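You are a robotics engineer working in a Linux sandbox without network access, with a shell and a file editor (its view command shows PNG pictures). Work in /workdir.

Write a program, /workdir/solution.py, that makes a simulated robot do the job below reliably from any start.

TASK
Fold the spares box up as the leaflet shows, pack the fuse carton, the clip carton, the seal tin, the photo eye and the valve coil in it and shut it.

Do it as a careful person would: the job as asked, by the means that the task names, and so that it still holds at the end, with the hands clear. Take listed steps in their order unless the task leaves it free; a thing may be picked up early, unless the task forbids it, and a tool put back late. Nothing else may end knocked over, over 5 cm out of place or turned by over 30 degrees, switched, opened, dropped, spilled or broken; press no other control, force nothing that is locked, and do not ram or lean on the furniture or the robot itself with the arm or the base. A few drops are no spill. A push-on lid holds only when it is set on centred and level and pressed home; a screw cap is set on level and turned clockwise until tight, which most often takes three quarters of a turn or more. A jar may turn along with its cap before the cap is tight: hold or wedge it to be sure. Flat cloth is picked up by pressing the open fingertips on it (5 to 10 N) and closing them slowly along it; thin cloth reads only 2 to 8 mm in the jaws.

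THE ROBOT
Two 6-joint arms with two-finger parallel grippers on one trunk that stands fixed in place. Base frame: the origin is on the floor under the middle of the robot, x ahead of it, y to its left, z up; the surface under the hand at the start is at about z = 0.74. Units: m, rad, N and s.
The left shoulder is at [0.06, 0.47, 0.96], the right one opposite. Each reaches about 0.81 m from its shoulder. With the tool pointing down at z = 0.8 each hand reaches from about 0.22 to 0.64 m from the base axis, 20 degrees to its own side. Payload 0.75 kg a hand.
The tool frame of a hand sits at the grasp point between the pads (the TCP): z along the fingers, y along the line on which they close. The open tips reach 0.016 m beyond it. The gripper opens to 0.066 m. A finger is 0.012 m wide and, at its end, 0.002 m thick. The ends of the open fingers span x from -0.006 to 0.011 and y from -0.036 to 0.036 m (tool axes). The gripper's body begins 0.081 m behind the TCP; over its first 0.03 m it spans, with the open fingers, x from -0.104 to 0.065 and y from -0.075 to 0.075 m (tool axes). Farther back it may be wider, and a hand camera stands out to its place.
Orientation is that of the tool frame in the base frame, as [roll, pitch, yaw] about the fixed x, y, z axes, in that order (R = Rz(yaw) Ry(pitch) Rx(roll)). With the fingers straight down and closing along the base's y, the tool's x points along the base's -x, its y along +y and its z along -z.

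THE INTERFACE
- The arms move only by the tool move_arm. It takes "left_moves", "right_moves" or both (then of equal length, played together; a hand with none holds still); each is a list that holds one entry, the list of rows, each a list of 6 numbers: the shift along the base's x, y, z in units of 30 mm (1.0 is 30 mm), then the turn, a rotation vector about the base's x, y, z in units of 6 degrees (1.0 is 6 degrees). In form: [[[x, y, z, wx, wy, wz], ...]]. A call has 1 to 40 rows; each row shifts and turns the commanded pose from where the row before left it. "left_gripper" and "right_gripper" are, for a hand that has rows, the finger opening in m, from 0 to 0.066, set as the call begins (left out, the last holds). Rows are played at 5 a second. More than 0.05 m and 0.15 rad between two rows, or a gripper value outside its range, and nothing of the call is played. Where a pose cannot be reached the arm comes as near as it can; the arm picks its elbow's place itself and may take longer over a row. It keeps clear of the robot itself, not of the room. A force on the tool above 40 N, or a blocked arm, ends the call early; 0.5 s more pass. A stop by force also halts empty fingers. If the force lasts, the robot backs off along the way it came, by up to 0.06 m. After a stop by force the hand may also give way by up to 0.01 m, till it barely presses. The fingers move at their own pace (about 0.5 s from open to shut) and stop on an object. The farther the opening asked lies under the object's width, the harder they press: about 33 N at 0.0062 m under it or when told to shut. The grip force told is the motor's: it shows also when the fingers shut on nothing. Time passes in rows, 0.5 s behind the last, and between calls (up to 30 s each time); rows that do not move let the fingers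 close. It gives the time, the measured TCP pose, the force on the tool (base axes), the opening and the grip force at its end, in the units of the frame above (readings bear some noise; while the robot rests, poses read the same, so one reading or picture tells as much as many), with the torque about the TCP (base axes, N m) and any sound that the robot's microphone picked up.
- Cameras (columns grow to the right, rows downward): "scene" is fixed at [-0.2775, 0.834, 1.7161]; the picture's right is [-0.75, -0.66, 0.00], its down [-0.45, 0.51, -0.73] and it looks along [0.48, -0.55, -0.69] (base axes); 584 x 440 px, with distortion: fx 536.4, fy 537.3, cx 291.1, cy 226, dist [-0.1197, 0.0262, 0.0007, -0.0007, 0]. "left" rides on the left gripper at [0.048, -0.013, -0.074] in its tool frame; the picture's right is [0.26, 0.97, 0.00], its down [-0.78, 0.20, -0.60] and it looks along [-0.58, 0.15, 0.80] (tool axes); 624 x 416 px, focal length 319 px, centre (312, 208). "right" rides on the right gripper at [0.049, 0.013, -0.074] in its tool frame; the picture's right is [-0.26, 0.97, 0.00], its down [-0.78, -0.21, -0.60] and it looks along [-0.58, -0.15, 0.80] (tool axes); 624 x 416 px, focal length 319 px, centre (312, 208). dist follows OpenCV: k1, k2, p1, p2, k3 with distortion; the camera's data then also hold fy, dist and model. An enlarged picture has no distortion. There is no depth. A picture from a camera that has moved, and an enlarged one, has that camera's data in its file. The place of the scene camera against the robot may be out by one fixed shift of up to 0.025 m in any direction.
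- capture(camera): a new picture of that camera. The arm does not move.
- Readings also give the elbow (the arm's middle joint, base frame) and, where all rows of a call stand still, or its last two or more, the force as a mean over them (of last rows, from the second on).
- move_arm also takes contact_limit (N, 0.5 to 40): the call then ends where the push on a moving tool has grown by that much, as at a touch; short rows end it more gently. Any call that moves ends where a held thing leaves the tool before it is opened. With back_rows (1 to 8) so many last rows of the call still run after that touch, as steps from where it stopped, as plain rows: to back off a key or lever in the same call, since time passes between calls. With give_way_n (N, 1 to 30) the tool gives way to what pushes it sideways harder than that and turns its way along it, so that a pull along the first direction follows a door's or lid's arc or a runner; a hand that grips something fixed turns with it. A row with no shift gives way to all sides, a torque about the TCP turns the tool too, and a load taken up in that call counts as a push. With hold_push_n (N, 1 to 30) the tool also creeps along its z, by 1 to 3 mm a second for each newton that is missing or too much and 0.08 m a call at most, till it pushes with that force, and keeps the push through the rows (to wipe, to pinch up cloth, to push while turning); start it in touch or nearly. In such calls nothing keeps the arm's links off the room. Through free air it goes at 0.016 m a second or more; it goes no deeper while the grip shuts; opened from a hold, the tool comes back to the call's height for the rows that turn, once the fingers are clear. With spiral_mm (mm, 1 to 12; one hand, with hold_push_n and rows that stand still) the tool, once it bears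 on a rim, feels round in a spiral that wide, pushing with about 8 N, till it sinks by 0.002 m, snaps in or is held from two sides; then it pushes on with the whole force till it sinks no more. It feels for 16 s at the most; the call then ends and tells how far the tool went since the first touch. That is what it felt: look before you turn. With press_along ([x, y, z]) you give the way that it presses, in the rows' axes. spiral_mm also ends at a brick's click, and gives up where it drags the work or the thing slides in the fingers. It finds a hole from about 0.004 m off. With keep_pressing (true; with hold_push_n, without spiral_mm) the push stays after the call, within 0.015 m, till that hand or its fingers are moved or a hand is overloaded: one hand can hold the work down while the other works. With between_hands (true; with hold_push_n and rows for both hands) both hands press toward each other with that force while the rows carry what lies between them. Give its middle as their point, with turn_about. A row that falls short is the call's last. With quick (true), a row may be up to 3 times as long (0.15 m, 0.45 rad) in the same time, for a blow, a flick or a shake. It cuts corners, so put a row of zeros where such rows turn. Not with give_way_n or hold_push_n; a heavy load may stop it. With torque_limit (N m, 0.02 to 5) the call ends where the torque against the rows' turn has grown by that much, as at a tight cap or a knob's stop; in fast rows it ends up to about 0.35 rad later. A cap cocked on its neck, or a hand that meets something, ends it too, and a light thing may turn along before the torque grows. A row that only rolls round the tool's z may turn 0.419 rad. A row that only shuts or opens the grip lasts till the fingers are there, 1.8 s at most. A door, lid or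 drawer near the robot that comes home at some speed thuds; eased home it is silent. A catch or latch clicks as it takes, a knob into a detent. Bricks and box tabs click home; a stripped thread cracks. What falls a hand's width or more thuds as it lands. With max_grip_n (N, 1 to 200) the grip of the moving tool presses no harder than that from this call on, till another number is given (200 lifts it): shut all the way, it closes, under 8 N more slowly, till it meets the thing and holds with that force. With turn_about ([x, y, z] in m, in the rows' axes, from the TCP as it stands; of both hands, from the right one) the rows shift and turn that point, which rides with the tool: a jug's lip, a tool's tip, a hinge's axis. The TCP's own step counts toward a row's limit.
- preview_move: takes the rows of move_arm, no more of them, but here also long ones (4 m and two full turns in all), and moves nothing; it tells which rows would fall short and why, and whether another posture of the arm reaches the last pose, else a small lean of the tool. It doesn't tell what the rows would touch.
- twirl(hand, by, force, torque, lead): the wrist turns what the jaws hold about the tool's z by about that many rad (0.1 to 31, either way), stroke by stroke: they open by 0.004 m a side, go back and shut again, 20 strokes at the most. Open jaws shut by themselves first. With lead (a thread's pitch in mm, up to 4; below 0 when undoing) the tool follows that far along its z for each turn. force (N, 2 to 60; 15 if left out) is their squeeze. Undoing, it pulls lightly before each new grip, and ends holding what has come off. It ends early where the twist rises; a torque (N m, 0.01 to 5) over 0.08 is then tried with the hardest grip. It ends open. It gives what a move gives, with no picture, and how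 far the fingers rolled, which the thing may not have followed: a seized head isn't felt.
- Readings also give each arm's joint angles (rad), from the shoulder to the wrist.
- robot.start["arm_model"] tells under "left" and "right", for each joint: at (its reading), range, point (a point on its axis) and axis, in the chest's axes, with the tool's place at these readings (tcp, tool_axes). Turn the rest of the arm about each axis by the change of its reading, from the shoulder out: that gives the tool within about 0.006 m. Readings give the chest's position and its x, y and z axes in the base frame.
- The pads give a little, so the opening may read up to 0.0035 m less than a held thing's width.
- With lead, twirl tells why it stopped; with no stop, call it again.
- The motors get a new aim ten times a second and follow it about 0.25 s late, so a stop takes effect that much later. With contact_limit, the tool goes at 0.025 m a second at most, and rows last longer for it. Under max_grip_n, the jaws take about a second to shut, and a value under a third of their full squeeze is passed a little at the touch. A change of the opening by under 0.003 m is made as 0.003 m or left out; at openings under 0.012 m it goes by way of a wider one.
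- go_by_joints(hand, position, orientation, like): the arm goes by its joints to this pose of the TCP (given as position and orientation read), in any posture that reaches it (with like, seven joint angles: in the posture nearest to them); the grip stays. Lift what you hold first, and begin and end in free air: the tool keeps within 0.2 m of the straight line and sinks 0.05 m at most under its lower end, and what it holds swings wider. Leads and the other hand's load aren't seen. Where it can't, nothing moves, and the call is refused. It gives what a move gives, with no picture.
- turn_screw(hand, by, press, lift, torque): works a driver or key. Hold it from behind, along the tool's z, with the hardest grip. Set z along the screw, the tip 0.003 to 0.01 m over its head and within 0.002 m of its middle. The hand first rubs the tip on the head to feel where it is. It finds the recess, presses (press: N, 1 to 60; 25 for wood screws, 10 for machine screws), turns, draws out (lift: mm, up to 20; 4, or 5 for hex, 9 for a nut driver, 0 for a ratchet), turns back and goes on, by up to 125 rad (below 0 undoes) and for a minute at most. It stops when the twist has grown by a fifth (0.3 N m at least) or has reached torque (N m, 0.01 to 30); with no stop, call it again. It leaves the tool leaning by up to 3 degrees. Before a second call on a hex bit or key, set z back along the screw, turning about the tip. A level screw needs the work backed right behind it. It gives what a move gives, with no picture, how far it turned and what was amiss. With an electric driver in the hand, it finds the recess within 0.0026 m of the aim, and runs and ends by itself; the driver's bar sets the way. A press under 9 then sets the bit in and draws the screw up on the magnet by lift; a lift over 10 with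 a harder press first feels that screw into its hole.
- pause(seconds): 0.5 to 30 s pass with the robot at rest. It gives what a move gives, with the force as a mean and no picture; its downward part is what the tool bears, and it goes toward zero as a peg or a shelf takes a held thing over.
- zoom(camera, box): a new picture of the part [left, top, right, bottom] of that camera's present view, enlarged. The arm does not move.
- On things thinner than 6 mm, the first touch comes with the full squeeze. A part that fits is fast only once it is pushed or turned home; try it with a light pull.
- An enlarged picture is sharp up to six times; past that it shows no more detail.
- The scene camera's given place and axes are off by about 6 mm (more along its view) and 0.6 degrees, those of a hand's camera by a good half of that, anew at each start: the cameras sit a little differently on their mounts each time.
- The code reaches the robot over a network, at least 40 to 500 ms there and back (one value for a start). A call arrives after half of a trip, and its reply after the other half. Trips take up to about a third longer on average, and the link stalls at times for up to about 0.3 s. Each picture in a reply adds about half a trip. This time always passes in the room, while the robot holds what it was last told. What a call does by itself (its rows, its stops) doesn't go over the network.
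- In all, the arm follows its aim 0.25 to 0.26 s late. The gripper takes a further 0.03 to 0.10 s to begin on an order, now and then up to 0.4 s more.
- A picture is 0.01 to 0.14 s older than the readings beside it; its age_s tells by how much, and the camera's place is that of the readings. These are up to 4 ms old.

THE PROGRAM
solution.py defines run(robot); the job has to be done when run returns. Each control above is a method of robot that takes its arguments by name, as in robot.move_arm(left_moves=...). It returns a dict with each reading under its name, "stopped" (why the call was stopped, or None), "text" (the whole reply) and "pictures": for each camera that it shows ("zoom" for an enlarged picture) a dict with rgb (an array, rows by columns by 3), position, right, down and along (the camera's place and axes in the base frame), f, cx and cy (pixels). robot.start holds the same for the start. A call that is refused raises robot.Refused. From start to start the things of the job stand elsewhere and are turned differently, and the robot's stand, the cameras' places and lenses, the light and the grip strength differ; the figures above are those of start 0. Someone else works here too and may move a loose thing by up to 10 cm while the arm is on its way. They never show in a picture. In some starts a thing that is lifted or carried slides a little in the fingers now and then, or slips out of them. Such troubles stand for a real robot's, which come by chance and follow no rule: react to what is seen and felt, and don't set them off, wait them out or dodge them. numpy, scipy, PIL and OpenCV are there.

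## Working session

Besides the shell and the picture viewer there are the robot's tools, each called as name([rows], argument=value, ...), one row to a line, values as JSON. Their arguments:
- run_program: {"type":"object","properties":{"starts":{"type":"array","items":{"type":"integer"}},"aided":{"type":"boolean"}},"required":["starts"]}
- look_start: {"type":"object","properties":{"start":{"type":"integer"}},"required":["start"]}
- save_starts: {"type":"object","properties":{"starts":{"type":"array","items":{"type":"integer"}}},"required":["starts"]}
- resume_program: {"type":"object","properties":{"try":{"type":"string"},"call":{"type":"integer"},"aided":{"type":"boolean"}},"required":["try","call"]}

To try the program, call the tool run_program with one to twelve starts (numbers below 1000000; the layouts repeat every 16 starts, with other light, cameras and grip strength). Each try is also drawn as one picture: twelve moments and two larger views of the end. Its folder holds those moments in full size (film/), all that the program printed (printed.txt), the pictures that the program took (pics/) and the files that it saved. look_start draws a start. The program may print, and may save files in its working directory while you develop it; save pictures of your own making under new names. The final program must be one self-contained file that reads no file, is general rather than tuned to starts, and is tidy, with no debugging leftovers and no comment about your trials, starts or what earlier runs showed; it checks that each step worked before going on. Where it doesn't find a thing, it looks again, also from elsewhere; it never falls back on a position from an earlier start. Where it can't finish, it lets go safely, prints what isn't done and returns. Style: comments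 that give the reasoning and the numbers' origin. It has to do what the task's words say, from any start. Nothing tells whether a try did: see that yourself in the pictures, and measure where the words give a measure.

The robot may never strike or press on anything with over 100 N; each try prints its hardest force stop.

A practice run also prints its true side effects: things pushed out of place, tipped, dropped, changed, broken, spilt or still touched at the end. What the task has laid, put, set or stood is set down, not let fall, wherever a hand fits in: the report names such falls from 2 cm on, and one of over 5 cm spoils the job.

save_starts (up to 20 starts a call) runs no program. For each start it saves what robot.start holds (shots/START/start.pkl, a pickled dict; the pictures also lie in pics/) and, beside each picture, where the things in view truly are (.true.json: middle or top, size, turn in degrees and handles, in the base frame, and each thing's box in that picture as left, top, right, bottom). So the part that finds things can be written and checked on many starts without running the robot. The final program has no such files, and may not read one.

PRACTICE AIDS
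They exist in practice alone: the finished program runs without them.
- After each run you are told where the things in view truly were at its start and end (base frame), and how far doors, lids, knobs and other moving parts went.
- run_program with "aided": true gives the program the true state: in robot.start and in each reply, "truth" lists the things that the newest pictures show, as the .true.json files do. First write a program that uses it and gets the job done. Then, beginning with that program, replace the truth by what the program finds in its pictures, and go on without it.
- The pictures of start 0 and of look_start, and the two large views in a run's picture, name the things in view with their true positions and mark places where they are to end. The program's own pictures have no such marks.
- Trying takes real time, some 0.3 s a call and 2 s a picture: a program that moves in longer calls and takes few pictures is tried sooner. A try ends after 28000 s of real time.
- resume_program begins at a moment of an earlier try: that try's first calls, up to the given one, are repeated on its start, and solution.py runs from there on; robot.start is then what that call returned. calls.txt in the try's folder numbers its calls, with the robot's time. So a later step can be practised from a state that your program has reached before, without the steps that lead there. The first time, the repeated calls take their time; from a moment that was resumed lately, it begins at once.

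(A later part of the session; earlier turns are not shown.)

```bash
cd /workdir; cat src/d_box.py src/e_sight.py
```

```text
# ----------------------------------------------------------------------------------- the box
# Measured on pictures of the flat blank. The box's frame has its origin under the middle of
# the base, y toward the lid and x away from the robot. Hinges lie in the middle of the card.

CARD = 3.0
SIDE_X, END_Y, EAR_Y = 96.4, 81.6, 78.2  # hinges of the sides, the end walls and the ears
TOP_Y, INNER_Y, EDGE_Y = 134.7, 141.5, 192.8  # the front wall's two further hinges, its edge
LID_Y, FLAP_Y, WING_X = 134.5, 287.6, 92.0
SIDE_HEIGHT, WING_DEPTH, FLAP_DEPTH = 53.6, 45.0, 44.4
NEAR, FAR = -1, 1
FRONT, BACK = -1, 1

Panel = namedtuple('Panel', 'parent hinge axis outline')


def side(u):
    return 'near side' if u == NEAR else 'far side'


def ear(u, v):
    return side(u).replace('side', 'front ear' if v == FRONT else 'back ear')


def wing(u):
    return side(u).replace('side', 'wing')


def blank_panels():
    def whole(*half):
        return [*half, *[(-x, y) for x, y in half[::-1]]]

    panels = {
        'base': (None, (0, 0), X, whole((SIDE_X, -END_Y), (SIDE_X, END_Y))),
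        'front wall': ('base', (0, -END_Y), -X, whole((98, -TOP_Y), (98, -END_Y))),
        'wall top': ('front wall', (0, -TOP_Y), -X, whole((94.2, -INNER_Y), (94.2, -TOP_Y))),
        'inner wall': ('wall top', (0, -INNER_Y), -X, whole((91.3, -EDGE_Y), (94.2, -INNER_Y))),
        'back wall': ('base', (0, END_Y), X, whole((96.6, END_Y), (96.6, LID_Y))),
        'lid': ('back wall', (0, LID_Y), X, whole((WING_X, LID_Y), (WING_X, FLAP_Y))),
        'flap': ('lid', (0, FLAP_Y), X, whole((87, FLAP_Y), (75.6, FLAP_Y + FLAP_DEPTH))),
    }
    for u in (NEAR, FAR):
        panels[side(u)] = ('base', (u * SIDE_X, 0), -u * Y, vec(u, 1) * [
            (SIDE_X, -EAR_Y), (150, -EAR_Y), (150, EAR_Y), (SIDE_X, EAR_Y)])
        for v in (FRONT, BACK):
            panels[ear(u, v)] = (side(u), (0, v * EAR_Y), v * X, vec(u, v) * [
                (99.5, EAR_Y), (148, EAR_Y), (148, 118), (138, 138.2), (99.5, 138.2)])
        panels[wing(u)] = ('lid', (u * WING_X, 0), -u * Y, vec(u, 1) * [
            (WING_X, 139), (110, 147), (125, 165), (137, 189.7), (137, 263), (WING_X, 279.5)])
        panels[side(u).replace('side', 'tab')] = ('inner wall', (0, 0), X, vec(u, -1) * [
            (36, EDGE_Y), (37.5, 195.8), (69.5, 195.8), (71, EDGE_Y)])
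    return {name: Panel(parent, vec(*hinge, CARD / 2), axis, np.array(outline, float))
            for name, (parent, hinge, axis, outline) in panels.items()}


PANELS = blank_panels()
HINGES = [name for name in PANELS if name != 'base' and 'tab' not in name]
STOPPED = ('front wall', 'wall top', 'back wall', 'lid')  # other panels keep these from going past square


def rims(outline):
    """Start, end and outward normal of each edge of a convex outline."""
    for a, b in zip(outline, np.roll(outline, -1, axis=0)):
        normal = unit(vec(b[1] - a[1], a[0] - b[0]))
        yield a, b, normal * np.sign(normal @ (a - outline.mean(axis=0)))


def panel_points(outline):
    """Points all over a panel, for keeping the hands clear of it."""
    grid = np.array(list(product(*map(np.arange, outline.min(axis=0), outline.max(axis=0), (9, 9)))))
    for a, _, normal in rims(outline):
        grid = grid[(grid - a) @ normal <= 0]
    points = np.vstack([grid] + [np.linspace(a, b, int(length(b - a) / 5) + 2) for a, b, _ in rims(outline)])
    return np.c_[points, np.full(len(points), CARD / 2)]


POINTS = {name: panel_points(panel.outline) for name, panel in PANELS.items()}


class Box:
    """Where the box lies (x, y, yaw) and how far its creases are folded."""

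    def __init__(self, place, angles=None):
        self.place = np.array(place, float)
        self.angles = dict.fromkeys(HINGES, 0.0) | (angles or {})
        # 1 with the lid to the robot's left. The blank is symmetric, so the other case is
        # the same job in a mirror.
        self.hand = 1 if np.cos(self.place[2]) > 0 else -1

    def changed(self, angles=None, place=None):
        box = Box(self.place if place is None else place, self.angles | (angles or {}))
        box.hand = self.hand
        return box

    def frame(self):
        return on_table(*self.place) @ np.diag([self.hand, 1, 1, 1])

    def point(self, p):
        return apply(self.frame(), p)

    def along(self, v):
        return self.frame()[:3, :3] @ v

    def frames(self):
        frames = {'base': self.frame()}
        for name, panel in list(PANELS.items())[1:]:
            fold = np.radians(self.angles.get(name, 0)) * panel.axis
            frames[name] = frames[panel.parent] @ turn_about(panel.hinge, fold)
        return frames

    def cloud(self):
        return np.vstack([apply(T, POINTS[name]) for name, T in self.frames().items()])


def on_lid(back, lid, r, depth=0):
    """The point r from the lid's hinge and depth to its inside, with these two creases folded."""
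    return (vec(0, END_Y, CARD / 2) + (LID_Y - END_Y) * ray(back)
            + r * ray(back + lid) + depth * ray(back + lid + 90))


def on_inner_wall(front, roll, r, share):
    """A point on the inner wall's outside; the wall top takes that share of the whole roll."""
    point = (vec(0, END_Y, CARD / 2) + (TOP_Y - END_Y) * ray(front)
             + (INNER_Y - TOP_Y) * ray(front + min(90, share * roll))
             + r * ray(front + roll) - CARD / 2 * ray(front + roll + 90))
    return point * (1, -1, 1)
# ------------------------------------------------------------------------------------- sight
# Only the hand cameras are used: they share the errors of the arms that carry them.

GOOD_SHARE = 0.65  # of an outline that has to match; the rest may lie in shade or before other things
Sighting = namedtuple('Sighting', 'arm q camera covariance share')


class View:
    """A hand camera's picture, with the table's colour taken as neutral."""

    def __init__(self, picture, arm, tint=None):
        self.arm, self.q, self.camera = arm, arm.q, arm.camera()
        self.f, self.centre = picture['f'], vec(picture['cx'], picture['cy']) - 0.5
        rgb = cv2.GaussianBlur(picture['rgb'].astype(np.float32), (0, 0), 0.7) + 4
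        self.size = vec(rgb.shape[1], rgb.shape[0])
        self.tint = table_tint(rgb) if tint is None else tint
        rgb = rgb / self.tint
        self.rgb = rgb / np.percentile(rgb.mean(axis=2), 70)  # the camera sets its own exposure
        self.light = np.log(self.rgb.mean(axis=2))
        self.warmth = np.log(rgb[..., 0] / rgb[..., 2])  # 0 on the table and 0.5 on card, even in shade

    def project(self, points):
        """Pixels of points given in the camera's frame."""
        return self.centre + self.f * points[..., :2] / np.maximum(points[..., 2:], 1)

    def rays(self, pixels):
        return np.concatenate([(pixels - self.centre) / self.f, np.ones_like(pixels[..., :1])], axis=-1)

    def ground(self, pixels, height=0):
        """Where the pixels' rays meet a level at that height."""
        rays = self.rays(pixels) @ self.camera[:3, :3].T
        return self.camera[:3, 3] + rays * (height - self.camera[2, 3]) / np.minimum(rays[..., 2:], -0.01)

    def sample(self, pixels):
        """Warmth and light at the pixels, and whether they show card or table.

        What is dark is the robot and tells nothing, nor does what lies off the picture.
        """
        at = np.moveaxis(pixels, -1, 0)[::-1]
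        warmth = map_coordinates(self.warmth, at, order=1)
        light = map_coordinates(self.light, at, order=1, cval=-9)
        # Light thrown back by the card warms the black fingers a little, and shaded card far more.
        card = (warmth > 0.22 - 0.17 * np.minimum(light, 0)) & (warmth < 1.0) & (light > -1.7)
        return warmth, light, card, (warmth < 0.17) & (light > -0.7)


def table_tint(rgb):
    """The colour of the table: the largest bright thing in view that has next to no colour."""
    pixels = rgb[::4, ::4].reshape(-1, 3)
    pixels = pixels[pixels.mean(axis=1) > np.median(pixels.mean(axis=1))]
    warmth = np.log(pixels[:, 0] / pixels[:, 2])
    tint = np.median(pixels[warmth < np.percentile(warmth, 15) + 0.08], axis=0)
    return tint / tint.mean()


def rim_points():
    """Panel number, place and outward normal of points 7 mm apart on all rims."""
    rows = []
    for k, panel in enumerate(PANELS.values()):
        for a, b, normal in rims(panel.outline):
            n = int(length(b - a) / 7)
            rows += [(k, *(a + (b - a) * (i + 0.5) / n), CARD / 2, *normal, 0) for i in range(n)]
    rows = np.array(rows)
    return rows[:, 0].astype(int), rows[:, 1:4], rows[:, 4:]


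RIM_PANEL, RIM_POINT, RIM_NORMAL = rim_points()
# Each panel as the planes that bound it: normal and distance.
FACES = [np.array([(0, 0, 1, CARD), (0, 0, -1, 0)] + [(*n, 0, n @ a) for a, _, n in rims(panel.outline)])
         for panel in PANELS.values()]


def seen_frames(box, camera):
    return inverse(camera) @ np.array(list(box.frames().values()))


def card_depth(frames, rays):
    """How far ahead of the camera each ray first meets card; infinite where it does not."""
    depth = np.full(len(rays), np.inf)
    for T, faces in zip(frames, FACES):
        normals = T[:3, :3] @ faces[:, :3].T
        slopes = rays @ normals
        crossings = (faces[:, 3] + T[:3, 3] @ normals) / np.where(slopes == 0, 1e-9, slopes)
        enter = np.where(slopes < 0, crossings, 0).max(axis=1)
        leave = np.where(slopes >= 0, crossings, np.inf).min(axis=1)
        depth = np.where(enter < leave, np.minimum(depth, enter), depth)
    return depth


class Edges:
    """The rims that a view should show: against the table (outline) or against farther card."""

    def __init__(self, view, frames):
        R, origin = frames[RIM_PANEL, :3, :3], frames[RIM_PANEL, :3, 3]
        middle = np.einsum('nij,nj->ni', R, RIM_POINT) + origin
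        outward = np.einsum('nij,nj->ni', R, RIM_NORMAL)
        # Of a rim's two corners, the one counts where a face in view meets a hidden one.
        corner = -CARD / 2 * np.sign((middle * R[:, :, 2]).sum(axis=1) * (middle * outward).sum(axis=1))
        points = middle + corner[:, None] * R[:, :, 2]
        pixels = view.project(points)
        normals = unit((view.project(points + np.cross(outward, R[:, :, 2])) - pixels)[:, ::-1] * (1, -1) + 1e-9)
        normals *= np.sign((normals * (pixels - view.project(middle - outward))).sum(axis=1))[:, None]
        keep = np.flatnonzero((points[:, 2] > 40) & (abs(pixels - view.centre) < view.size / 2 - 4).all(axis=1))
        inside, outside = (card_depth(frames, view.rays(pixels[keep] + step * normals[keep])) - points[keep, 2]
                           for step in (-0.5, 3))
        shown = (inside > -5) & (outside > 10)
        keep = keep[shown]
        self.view, self.panels, self.outline = view, RIM_PANEL[keep], np.isinf(outside[shown])
        self.points = RIM_POINT[keep] + corner[keep, None] * UP
        self.pixels, self.normals = pixels[keep], normals[keep]

    def moved(self, frames):
        """How many pixels outward the edges would lie with the panels at these frames."""
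        T = frames[self.panels]
        points = np.einsum('nij,nj->ni', T[:, :3, :3], self.points) + T[:, :3, 3]
        return ((self.view.project(points) - self.pixels) * self.normals).sum(axis=1)

    def match(self, reach):
        """Offset and strength (0 to 1) of the picture's best edge within reach of each point.

        The third result tells which points are not hidden by the robot.
        """
        steps = np.arange(-reach - 4, reach + 5)
        warmth, light, card, table = self.view.sample(
            self.pixels[:, None] + steps[:, None] * self.normals[:, None])
        outline = (warmth[:, 2:-4] - warmth[:, 4:-2]) / 0.15 * (card[:, :-6] & table[:, 6:])
        shading = abs(light[:, 2:-4] - light[:, 4:-2]) / 0.12 * (card[:, :-6] & card[:, 6:])
        edge = np.where(self.outline[:, None], outline, shading)
        k = 1 + np.argmax(edge[:, 1:-1] * (1 - 0.5 * (steps[4:-4] / reach) ** 2), axis=1)
        before, peak, after = (edge[np.arange(len(k)), k + i] for i in (-1, 0, 1))
        between = np.clip((after - before) / np.maximum(4 * peak - 2 * before - 2 * after, 1e-6), -1, 1)
        known = (card | table)[:, [reach, reach + 8]].all(axis=1)
        return steps[k + 3] + between, np.clip(peak, 0, 1) ** 2, known

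    def agreement(self):
        """For each point in plain view, how well the picture bears it out (0 to 1)."""
        offsets, strength, known = self.match(3)
        return (strength / (1 + (offsets / 2.5) ** 4))[known], self.outline[known]


def fit_edges(view, model, x, expected, spread, reaches):
    """The parameters for which the model's edges lie on the picture's, and their covariance.

    model(x) gives the panels' frames as the camera sees them. Edges are sought ever nearer.
    """
    for reach in reaches:
        edges = Edges(view, model(x))
        offsets, strength, _ = edges.match(reach)
        J = jacobian(lambda x: edges.moved(model(x)), x, spread / 1000)
        step, noise = np.zeros(len(x)), reach / 5
        for _ in range(6):
            # Neighbouring points err together, so eight of them count as one.
            weights = strength / (noise ** 2 + (offsets - J @ step) ** 2) / 8
            certainty = J.T @ (J * weights[:, None]) + np.diag(spread ** -2.0)
            step = np.linalg.solve(certainty, J.T @ (weights * offsets) - (x - expected) / spread ** 2)
        x = x + step
    return x, np.linalg.inv(certainty)


def outline_share(view, frames):
    """How much of the outline in view lies where it should; nothing if too little is in view."""
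    agreement, outline = Edges(view, frames).agreement()
    return agreement[outline].mean() if outline.sum() >= 25 else 0


def sight_blank(view, box):
    """Where the camera truly is against the flat blank."""
    def model(x):
        return seen_frames(box, view.camera @ nudge(x))

    x, covariance = fit_edges(view, model, np.zeros(6), 0, np.repeat((15, 0.06), 3), (40, 40, 24, 12, 6, 3, 2))
    camera = inverse(on_table(*box.place)) @ view.camera @ nudge(x)
    return Sighting(view.arm, view.q, camera, covariance, outline_share(view, model(x)))


def measure_box(view, box, unsure=()):
    """The box as the view shows it, starting from the expected one; or None.

    Creases that were folded before may have crept by 2 degrees. The unsure ones, just worked
    on, may stand anywhere. The calibrated camera is good to 0.5 mm and 0.1 degrees.
    """
    names = [name for name in HINGES if name in unsure or box.angles[name]]
    expected = np.r_[np.zeros(6), box.place, [box.angles[name] for name in names]]
    spread = np.r_[np.repeat((0.5, 0.002), 3), 20, 20, 0.1, [15 if name in unsure else 2 for name in names]]

    def shape(x):
        return box.changed(dict(zip(names, x[9:])), x[6:9])

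    def model(x):
        return seen_frames(shape(x), view.camera @ nudge(x[:6]))

    pixels = np.mgrid[:view.size[0]:6, :view.size[1]:6].reshape(2, -1).T
    _, _, card, table = view.sample(pixels)

    def score(x, k, angle):
        """Print on the card makes edges too, so it also counts what the shape would cover."""
        frames = model(np.r_[x[:k], angle, x[k + 1:]])
        covered = np.isfinite(card_depth(frames, view.rays(pixels)))
        return ((Edges(view, frames).agreement()[0] - 0.4).sum() - abs(angle - expected[k]) / 20
                + card[covered].sum() - 2 * table[covered].sum())

    x, _ = fit_edges(view, model, expected, expected, spread, (30, 16, 8, 4))
    for name in unsure:
        k = 9 + names.index(name)
        most = 93 if name in STOPPED else max(100, expected[k] + 40)
        x[k] = max([min(x[k], most), *np.arange(0, most, 3)], key=lambda angle: score(x, k, angle))
    x, _ = fit_edges(view, model, x, expected, spread, (5, 3, 3))
    return shape(x) if outline_share(view, model(x)) > GOOD_SHARE else None


def search_box(view, box, yaws):
    """Where a box of this shape may lie, best guess first, one for each yaw.

    The picture is laid onto the table in 4 mm cells and compared with the box's outline.
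    """
    cell, corner = 4, vec(-200, -800)
    grid = corner + cell * np.indices((300, 400)).transpose(1, 2, 0)
    _, _, card, table = view.sample(view.project(apply(inverse(view.camera), np.dstack([grid, 0 * grid[..., 0]]))))
    evidence = card.astype(np.float32) - table
    lens, guesses = view.camera[:3, 3], []
    for yaw in yaws:
        shape = np.zeros((181, 181), np.uint8)
        for name, T in box.changed(place=(*box.place[:2], yaw)).frames().items():
            points = apply(T, POINTS[name])
            points = lens + (points - lens) * lens[2] / np.maximum(lens[2] - points[:, 2:], 50)
            cells = np.rint((points[:, :2] - box.place[:2]) / cell).astype(np.int32) + 90
            cv2.fillConvexPoly(shape, cv2.convexHull(cells[:, ::-1].copy()), 1)
        pattern = 2 * shape.astype(np.float32) - cv2.dilate(shape, np.ones((13, 13)))  # card, ringed by table
        scores = cv2.matchTemplate(evidence, pattern, cv2.TM_CCORR)
        best = vec(*np.unravel_index(scores.argmax(), scores.shape))
        guesses.append((scores.max(), (*(corner + cell * (best + 90)), yaw)))
    return [place for _, place in sorted(guesses, reverse=True)]


# What an arm's calibration may be out by: joint offsets (the wrist's are the large ones),
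# then shift and turn of its stand, then shift and turn of its camera.
ERROR_SPREAD = np.r_[0.012, 0.012, 0.012, 0.05, 0.05, 0.012, np.repeat((7, 0.008, 3, 0.007), 3)]


def calibration_views(arm, box, number):
    """Joint readings for views of the blank that tell most about the arm's errors."""
    random, candidates = np.random.default_rng(0), []
    for _ in range(5000):
        target = box.point((random.uniform(-90, 90), random.uniform(-140, 260), 0))
        heading = angle_about(UP, X, target - arm.shoulder) + random.uniform(-1.5, 1.5)
        R = rotation(heading * UP) @ rotation(random.uniform(2.4, np.pi) * Y) @ rotation(random.uniform(-3, 3) * UP)
        lens = pose(R) @ arm.eye
        T = pose(R, target - random.uniform(220, 340) * lens[:3, 2] - lens[:3, 3])
        steep, free = lens[2, 2] < -0.65, T[2, 3] > 100 and 270 < T[0, 3] < box.place[0] + 50
        if steep and free and arm.ease(T) > 5:
            candidates.append(arm.solve(T))
        if len(candidates) == 70:
            break
    errors = arm.errors

    def slopes(q):
        def change(errors):
            arm.calibrate(errors)
            return twist(inverse(camera) @ arm.camera(q)) / np.repeat((1.5, 0.004), 3)

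        arm.calibrate(errors)
        camera = arm.camera(q)
        return jacobian(change, errors, ERROR_SPREAD / 1000)

    gains = [J.T @ J for J in map(slopes, candidates)]
    arm.calibrate(errors)
    certainty, chosen = np.diag(ERROR_SPREAD ** -2), []
    for _ in range(min(number, len(candidates))):
        k = np.argmax([np.linalg.slogdet(certainty + gain)[1] for gain in gains])
        certainty = certainty + gains.pop(k)
        chosen.append(candidates.pop(k))
    return sorted(chosen, key=lambda q: q[5])


def adjust(arms, sightings, place):
    """Calibrate the arms so that all sightings of the blank agree.

    Returns where the blank lies, and by how many standard deviations each sighting is off.
    """
    floor = np.diag(np.repeat((0.5, 0.0015), 3) ** 2)  # what no calibration explains: flex, reading steps
    scales = [np.linalg.cholesky(np.linalg.inv(s.covariance + floor)).T for s in sightings]
    spread = np.r_[ERROR_SPREAD, ERROR_SPREAD, 100, 100, 0.3]

    def misfit(x):
        for arm, errors in zip(arms, (x[:18], x[18:36])):
            arm.calibrate(errors)
        blank = on_table(*x[36:])
        return np.concatenate([(x - np.r_[np.zeros(36), place]) / spread] + [
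            scale @ twist(inverse(blank @ s.camera) @ s.arm.camera(s.q)) for s, scale in zip(sightings, scales)])

    x = least_squares(misfit, np.r_[arms[0].errors, arms[1].errors, place],
                      loss='soft_l1', f_scale=2, x_scale=spread, ftol=1e-4).x
    return x[36:], length(misfit(x)[39:].reshape(-1, 6))


# The parts in the task's order. Size: of the coloured body, without plug or pins. Hue: in
# degrees, None for black. Slot: x and row in the box. Three narrow parts share the right row
# and two broad ones the left, which leaves room for a finger on both sides of each.
Part = namedtuple('Part', 'name size hue slot')
RED, ORANGE, GREEN, BLUE = 0, 23, 135, 220
PARTS = [Part('fuse carton', (56, 36, 20), RED, (0, -1)),
         Part('clip carton', (60, 40, 20), BLUE, (32, 1)),
         Part('seal tin', (47, 47, 18), GREEN, (-32, 1)),
         Part('photo eye', (44, 30, 20), ORANGE, (48, -1)),
         Part('valve coil', (36, 30, 21), None, (-48, -1))]
Lie = namedtuple('Lie', 'pose size')  # the pose's origin is under the part's middle, x along it
AROUND = np.array([(cosd(a), sind(a)) for a in range(0, 360, 15)])


def is_round(size):
    return size[0] == size[1]


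def corners(size):
    outline = AROUND if is_round(size) else product((-1, 1), repeat=2)
    return np.array([(x / 2, y / 2, z) for x, y in outline for z in (0, 1)]) * size


def colour_mask(view, hue):
    hues, saturation, value = cv2.split(cv2.cvtColor(view.rgb.astype(np.float32), cv2.COLOR_RGB2HSV))

    def near(hue, spread):
        return (abs((hues - hue + 180) % 360 - 180) < spread) & (saturation > 0.23) & (value > 0.1)

    if hue is None:
        return (value < 0.55) & (saturation * value < 0.12)
    if hue != ORANGE:
        return near(hue, 11 if hue == RED else 30)
    # The nearer a pixel comes to the card's hue of 31, the stronger its colour has to be.
    # Where red blurs into card it makes orange, too.
    return (near(hue, 11) & (saturation * value * (31 - hues) > 2.4)
            & (cv2.dilate(near(RED, 11).astype(np.uint8), np.ones((5, 5))) == 0))


def measure_part(view, part):
    """How the part lies, from the blob of its colour whose hull fits its shape; or None."""
    mask = cv2.morphologyEx(colour_mask(view, part.hue).astype(np.uint8), cv2.MORPH_CLOSE, np.ones((3, 3)))
    to_camera, (long, broad, high) = inverse(view.camera), part.size
    best, lie = 1.8, None  # a blurred edge is off by up to 1 mm; a partly hidden part by more
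    for contour in cv2.findContours(mask, cv2.RETR_EXTERNAL, cv2.CHAIN_APPROX_SIMPLE)[0]:
        hull = cv2.convexHull(contour)[:, 0].astype(float)
        middle = view.ground((hull.min(axis=0) + hull.max(axis=0)) / 2, high / 2)
        pixel = apply(to_camera, middle)[2] / view.f
        extent = np.ptp(hull, axis=0).max() * pixel
        within_reach = 170 < middle[0] < 760 and abs(middle[1]) < 660
        if not (within_reach and 0.8 * broad < extent < 2.2 * long and 0 < hull.min() and (hull < view.size - 1).all()):
            continue
        support = (hull @ AROUND.T).max(axis=0) + 0.5  # the hull joins the pixels' middles
        # A part that has fallen may lie on its side; that has to fit clearly better.
        for size, handicap in ((part.size, 0), ((long, high, broad), 0.5)):
            def misfit(x, points=corners(size)):
                pixels = view.project(apply(to_camera @ on_table(*x), points))
                return ((pixels @ AROUND.T).max(axis=0) - support) * pixel

            for yaw in (0, 0.8, 1.6, 2.4):
                x = least_squares(misfit, (*middle[:2], yaw), x_scale=(1, 1, 0.05), ftol=1e-3, max_nfev=15).x
                error = np.sqrt(np.mean(misfit(x) ** 2)) + handicap
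                if error < best:
                    best, lie = error, Lie(on_table(*x), size)
    return lie
```

```bash
cd /workdir; cat src/f_bench.py
```

```text
# --------------------------------------------------------------------------------- the bench

MIDDLE_X = 375.0  # both arms reach all of the box here, and the hands clear the robot's platform
PIN_FORCE = 18.0  # more than the crease's moment asks, yet safely under the robot's force stop


def finger_pose(box, tip, z, closing, width, camera):
    """One fingertip at tip and the other that far along the closing line; all in box axes."""
    closing = unit(box.along(closing))
    x = cross(closing, box.along(z))
    R = tool_axes(cross(x, closing), x * np.sign(x @ box.along(camera)))
    return tip_at(box.point(tip) + closing * width / 2, R)


def leaning_pose(box, arm, tip, z, closing, width, camera, toward, least=0):
    """The same, with the wrist leant about the closing line as far as the arm's reach asks."""
    def at(lean):
        return finger_pose(box, tip, unit(z) * cosd(lean) - toward * sind(lean), closing, width, camera)

    leans = np.arange(least, 46, 5)
    return at(np.interp(20 - REACH, [-arm.span(at(lean)) for lean in leans], leans))


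def grip_pose(box, tip, z, camera):
    """The middle between the fingertips at tip; all in box axes."""
    R = tool_axes(box.along(z), box.along(camera))
    return pose(R, box.point(tip) - R @ TIP)


def pressing_pose(arm, point, tilt, swing=0, roll=0):
    """Shut fingertips on the point, with the wrist tilted toward the arm's shoulder."""
    away = rotation(swing * UP) @ unit((point - arm.shoulder) * (1, 1, 0))
    R = tool_axes(away * sind(tilt) - UP * cosd(tilt), cross(UP, away))
    return tip_at(point, R @ rotation(roll * UP))


def viewing_pose(arm, target, heading, slant, distance):
    """The target shows 15 degrees above the picture's middle, where no finger hides it."""
    sight = heading * sind(slant) - UP * cosd(slant)
    R = tool_axes(sight, -heading) @ tool_axes(arm.mount[:3, :3] @ vec(0, -sind(15), cosd(15)), X).T
    return pose(R, target - distance * sight - R @ arm.mount[:3, 3])


class Bench(Rig):
    """What is known of the box and the parts, and the moves that all steps share."""

    def __init__(self, robot):
        super().__init__(robot)
        self.box = None
        self.near_x = None  # where a panel's edge is put to be pinched from the robot's side
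        self.lies = {}  # how each part lay when it was last seen
        self.tints = {}
        self.pins = {}  # for an arm that pins the box, the step that it does so for

    def arm_at(self, end):
        """The arm on the side of the box's FRONT or BACK."""
        return self.left if end * self.box.hand > 0 else self.right

    def other(self, arm):
        return self.right if arm is self.left else self.left

    # ---- getting about

    def way_out(self, arm, q):
        """Up until the box is cleared, then toward the arm's own side; the wrist stays as it is."""
        start = arm.tool(q)[:3, 3]
        top = self.box.cloud()[:, 2].max() if self.box else 0
        rise = max(0, max(120, top + 45) - start[2])
        aside = arm.side * 80 * np.clip((250 - arm.side * start[1]) / 150, 0, 1) * Y
        shares = np.linspace(0, 1, int(rise / 25) + 2)[1:] ** 1.4  # setting off gently
        shifts = [*np.outer(shares, rise * UP), rise * UP + aside / 2, rise * UP + aside]
        return [q := arm.carry(q, start + shift) for shift in shifts]

    def travel(self, arm, T, width):
        self.pins.pop(arm, None)
        goal, = arm.follow([T])
        up, down = self.way_out(arm, arm.aim), self.way_out(arm, goal)[::-1]
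        path = arm.glide(up[-1], down[0]) + down[1:] + [goal]
        if arm.aimed()[2, 3] > 200:
            path = arm.glide(arm.aim, down[0]) + down[1:] + [goal]
        elif abs(width - arm.width) > 3:  # the fingers move only once they are clear
            self.play({arm: up}, take_up=False)
        else:
            path = up + path
        self.play({arm: path}, {arm: width}, take_up=False, max_grip_n=200)

    def withdraw(self, *arms):
        """Hands that are near the box go up and to their own sides."""
        near = [arm for arm in arms if arm.aimed()[2, 3] < 115 or arm.side * arm.aimed()[1, 3] < 170]
        for arm in near:
            self.pins.pop(arm, None)
        if near:
            self.play({arm: self.way_out(arm, arm.aim) for arm in near}, take_up=False)

    def park(self, arm):
        self.travel(arm, pose(tool_axes(-UP, -X), (320, arm.side * 400, 260)), OPEN)

    def make_room(self, arm, poses):
        """Get the arm off the box and out of the way of these poses of the other hand."""
        self.withdraw(arm)
        if min(clearance(T, OPEN, hand_points(arm.aimed(), OPEN)) for T in poses) < 25:
            self.park(arm)

    def let_go(self):
        """From any state: stop pushing, loosen the fingers, back off along them, withdraw."""
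        self.pins.clear()
        for arm in self.arms:
            if arm.tool()[2, 3] < 200:
                self.relax(arm)
                loose = {arm: arm.width + 8} if arm.width > 1 else None
                away = arm.carry(arm.q, backed(arm.tool(), 40)[:3, 3])
                self.play({arm: [arm.q] * 2 + arm.glide(arm.q, away)}, loose, {arm: np.zeros(3)}, max_grip_n=200)
        self.withdraw(*self.arms)

    # ---- looking

    def view(self, arm):
        view = View(self.photograph(arm), arm, self.tints.get(arm))
        self.tints[arm] = view.tint  # from the first picture, which shows mostly table
        return view

    def views(self, arm, target, heading, distance, slants=(25, 15, 5, 35, 45)):
        """Pictures of the target, each from another side."""
        other = self.other(arm)
        obstacles = np.vstack([hand_points(other.aimed(), other.width)] + ([self.box.cloud()] if self.box else []))
        for turn in (0, 0.6, -0.6, 1.2, -1.2):
            for slant in slants:
                T = viewing_pose(arm, target, rotation(turn * UP) @ heading, slant, distance)
                if T[0, 3] > 215 and arm.ease(T) > 0 and clearance(T, OPEN, obstacles) > 25:
                    self.travel(arm, T, OPEN)
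                    yield self.view(arm)
                    break

    def see(self, end, y, expected=None, **how):
        """Measure the box about that y, with the arm at that end. expected: creases just worked."""
        arm, expected = self.arm_at(end), expected or {}
        self.box = box = self.box.changed(expected)
        for view in self.views(arm, box.point((0, y, 20)), -arm.side * Y, 320, **how):
            found = measure_box(view, box, expected)
            if not found:  # it may have been moved
                place = search_box(view, box, box.place[2] + np.radians(np.arange(-30, 31, 5)))[0]
                found = measure_box(view, box.changed(place=place), expected)
            if found:
                self.box = found
                return
        raise Trouble('the box is not to be made out')

    def find_blank(self):
        for arm, x, y in ((self.left, 420, 30), (self.right, 420, -30), (self.left, 420, 200), (self.right, 420, -200)):
            for view in self.views(arm, vec(x, y, 0), X, 400):
                # The blank looks much the same end for end, so both ways round are tried.
                boxes = [Box(search_box(view, Box((x, y, 0)), np.radians(np.arange(start, start + 180, 5)))[0])
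                         for start in (-90, 90)]
                sighting, box = max(((sight_blank(view, box), box) for box in boxes), key=lambda s: s[0].share)
                if sighting.share > GOOD_SHARE:
                    self.box = box
                    return sighting
            self.park(arm)
        raise Trouble('the blank is not to be found')

    def calibrate(self):
        """The first arm looks again at the end, which shows whether the blank has lain still."""
        for arm in sorted(self.arms, key=lambda arm: -arm.side * arm.tool()[1, 3]):
            self.park(arm)
            self.view(arm)
        for _ in range(3):
            sightings = [self.find_blank()]
            first, guess = sightings[0].arm, self.box.place
            for arm, number in ((first, 7), (self.other(first), 8), (first, 1)):
                for q in calibration_views(arm, self.box, number):
                    self.play({arm: arm.glide(arm.aim, q) + [q]}, take_up=False)
                    sighting = sight_blank(self.view(arm), self.box)
                    if sighting.share > GOOD_SHARE:
                        sightings.append(sighting)
                    place, misfits = adjust(self.arms, sightings, guess)
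                    self.box = Box(place)
                self.park(arm)
            if len(sightings) >= 13 and sightings[-1].arm is first and misfits.max() < 8:
                # The blank was laid where the table bears it and nothing is in its way.
                self.near_x = np.clip(place[0] - 150, 255, 275)
                return
        raise Trouble('the views of the blank do not agree')

    # ---- pinning and moving the box

    def pinning_pose(self, arm, box, spots, hands, panel, folds):
        """The pose to press on one of the spots that leaves most room to the other hand's poses."""
        obstacles = np.vstack([hand_points(T, OPEN) for T in hands] + [box.changed(f).cloud() for f in [{}, *folds]])
        obstacles = obstacles[obstacles[:, 2] > 8][::2]
        best, chosen = -10, None
        for spot, tilt, swing, roll in product(spots, range(8, 49, 8), (0, -0.5, 0.5), (0, -1, 1, -2, 2)):
            T = pressing_pose(arm, box.point((*spot, CARD)), tilt, swing, roll)
            margin = arm.ease(T) - abs(roll) / 2
            if margin > best:
                body = apply(T, BODY_POINTS)
                margin = min(margin, body[:, 2].min(), body[:, 0].min() - ROBOT_FRONT)
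            if margin > best:
                margin = min(margin, clearance(T, 0, obstacles) - 5)
            if margin > best:
                best, chosen = margin, T
        if chosen is None:
            raise Trouble(f'there is no room to pin the {panel}')
        return chosen

    def press(self, arm, T, force):
        self.travel(arm, lifted(T, 12), 0)
        self.settle(arm, 3)
        arm.touch = TIP
        path = arm.line(lifted(T, 1), 5)
        self.play({arm: path + path[-1:]}, push={arm: np.outer((0, 0.5, 1), -force * UP)})
        if arm.trim_press(force):
            self.bear_down(arm, force)

    def bear_down(self, arm, force):
        for _ in range(2):
            self.play({arm: [arm.aim]}, push={arm: -force * UP}, take_up=False)
            if not arm.trim_press(force):
                return

    def drag(self, steps, forces):
        """Pressing hands take the box along in short legs, and pull harder where they lag.

        The table holds back with 0.3 of their press, and a fingertip would slip at twice that.
        """
        pulls = {arm: 0.3 * forces[arm] * unit(poses[-1][:3, 3] - arm.aimed()[:3, 3] + 1e-6) * (1, 1, 0)
                 for arm, poses in steps.items()}
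        rows = max(map(len, steps.values()))
        for k in range(0, rows + 15, 5):
            self.play({arm: arm.follow(poses[k:k + 5] or poses[-1:]) for arm, poses in steps.items()},
                      push={arm: pulls[arm] - forces[arm] * UP for arm in steps}, take_up=k == 0)
            lags = {arm: difference(arm.tool(), arm.aimed())[:3] * (1, 1, 0) for arm in steps}
            if k + 5 >= rows and max(map(length, lags.values())) < 4:
                return
            for arm, lag in lags.items():
                arm.trim_press(forces[arm])
                pull = pulls[arm] + 0.6 * arm.spring(lag) * (1, 1, 0)
                pulls[arm] = pull * min(1, 0.6 * forces[arm] / length(pull))

    def square(self, goal):
        """Both hands press the blank, on base and lid, and bring it to the goal."""
        start = self.box.place
        spots = {self.arm_at(FRONT): (0, -30, CARD), self.arm_at(BACK): (0, 200, CARD)}

        def pressing(arm, share):
            point = self.box.changed(place=start + share * (goal - start)).point(spots[arm])
            tilts = np.arange(5, 61, 5)
            spans = [-arm.span(pressing_pose(arm, point, tilt)) for tilt in tilts]
            return pressing_pose(arm, point, np.interp(45 - REACH, spans, tilts))

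        # A hand that hardly moves is the pivot. Pressing hard, it would brake the other.
        ways = {arm: length(difference(pressing(arm, 0), pressing(arm, 1))[:3]) + 1 for arm in spots}
        forces = {arm: 7 + 11 * way / max(ways.values()) for arm, way in ways.items()}
        for arm in self.arms:
            self.park(arm)
        for arm in spots:
            self.press(arm, pressing(arm, 0), forces[arm])
        shares = np.linspace(0, 1, int(max(ways.values()) / 8) + 3)[1:]
        self.drag({arm: [lifted(pressing(arm, share), 1) for share in shares] for arm in spots}, forces)
        self.box = self.box.changed(place=goal)
        self.withdraw(*self.arms)
        self.see(FRONT, -60)

    def squared_place(self, x, y):
        """The place at x and y, square to the robot; y counts toward the lid."""
        return vec(x, y * self.box.hand, np.pi * np.round(self.box.place[2] / np.pi))

    def set_up(self, step, end, look_at, x, y, spots, hands, panel='base', folds=(), turned=9):
        """Bring the box to x, y for the arm at that end to work on, and pin it with the other.

        hands(box) gives poses of the working hand, and folds are states of the box, that the
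        pinning hand has to keep clear of.
        """
        worker, arm, goal = self.arm_at(end), self.arm_at(-end), self.squared_place(x, y)
        for _ in range(5):
            askew = abs(self.box.place[2] - goal[2]) > np.radians(turned)
            shift = self.box.changed(place=goal).point(look_at * Y) - self.box.point(look_at * Y)
            if not askew and self.pins.get(arm) != step:
                there = self.box.changed(place=self.box.place + shift)
                T = shifted(self.pinning_pose(arm, there, spots, hands(there), panel, folds), -shift)
                askew = arm.ease(T) < -10
                if not askew:
                    self.make_room(worker, [lifted(T, 120), T, shifted(T, shift)])
                    self.press(arm, T, PIN_FORCE)
                    self.pins[arm] = step
            elif not askew and length(shift) < 12:
                return
            if askew:
                self.square(goal)
                continue
            if length(shift) > 6:
                before = arm.tool()
                shares = np.linspace(0, 1, int(length(shift) / 10) + 2)
                self.drag({arm: [shifted(arm.aimed(), share * shift) for share in shares]}, {arm: 15})
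                self.bear_down(arm, PIN_FORCE)
                self.box = self.box.changed(place=self.box.place + difference(before, arm.tool())[:3] * (1, 1, 0))
            self.see(end, look_at)
            tip = apply(inverse(self.box.frame()) @ arm.tool(), TIP)
            if length(tip[:2] - spots).min() > 18:  # the box has slid from under the fingers
                self.withdraw(arm)
        if self.pins.get(arm) != step:
            raise Trouble('the box does not come into place')

    def until(self, done, step, tries, look_again):
        """Repeat a step, which begins from whatever state it finds, until its work is done."""
        reason = 'it springs back'
        for attempt in range(tries):
            if done():
                return
            try:
                step(attempt)
            except Trouble as trouble:
                reason = str(trouble)
                self.let_go()
                look_again()
        if not done():
            raise Trouble(reason)

    def recheck(self, end, y, *names):
        """For until(): a look that takes these creases as unknown."""
        return lambda: self.see(end, y, {name: self.box.angles[name] for name in names})
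```

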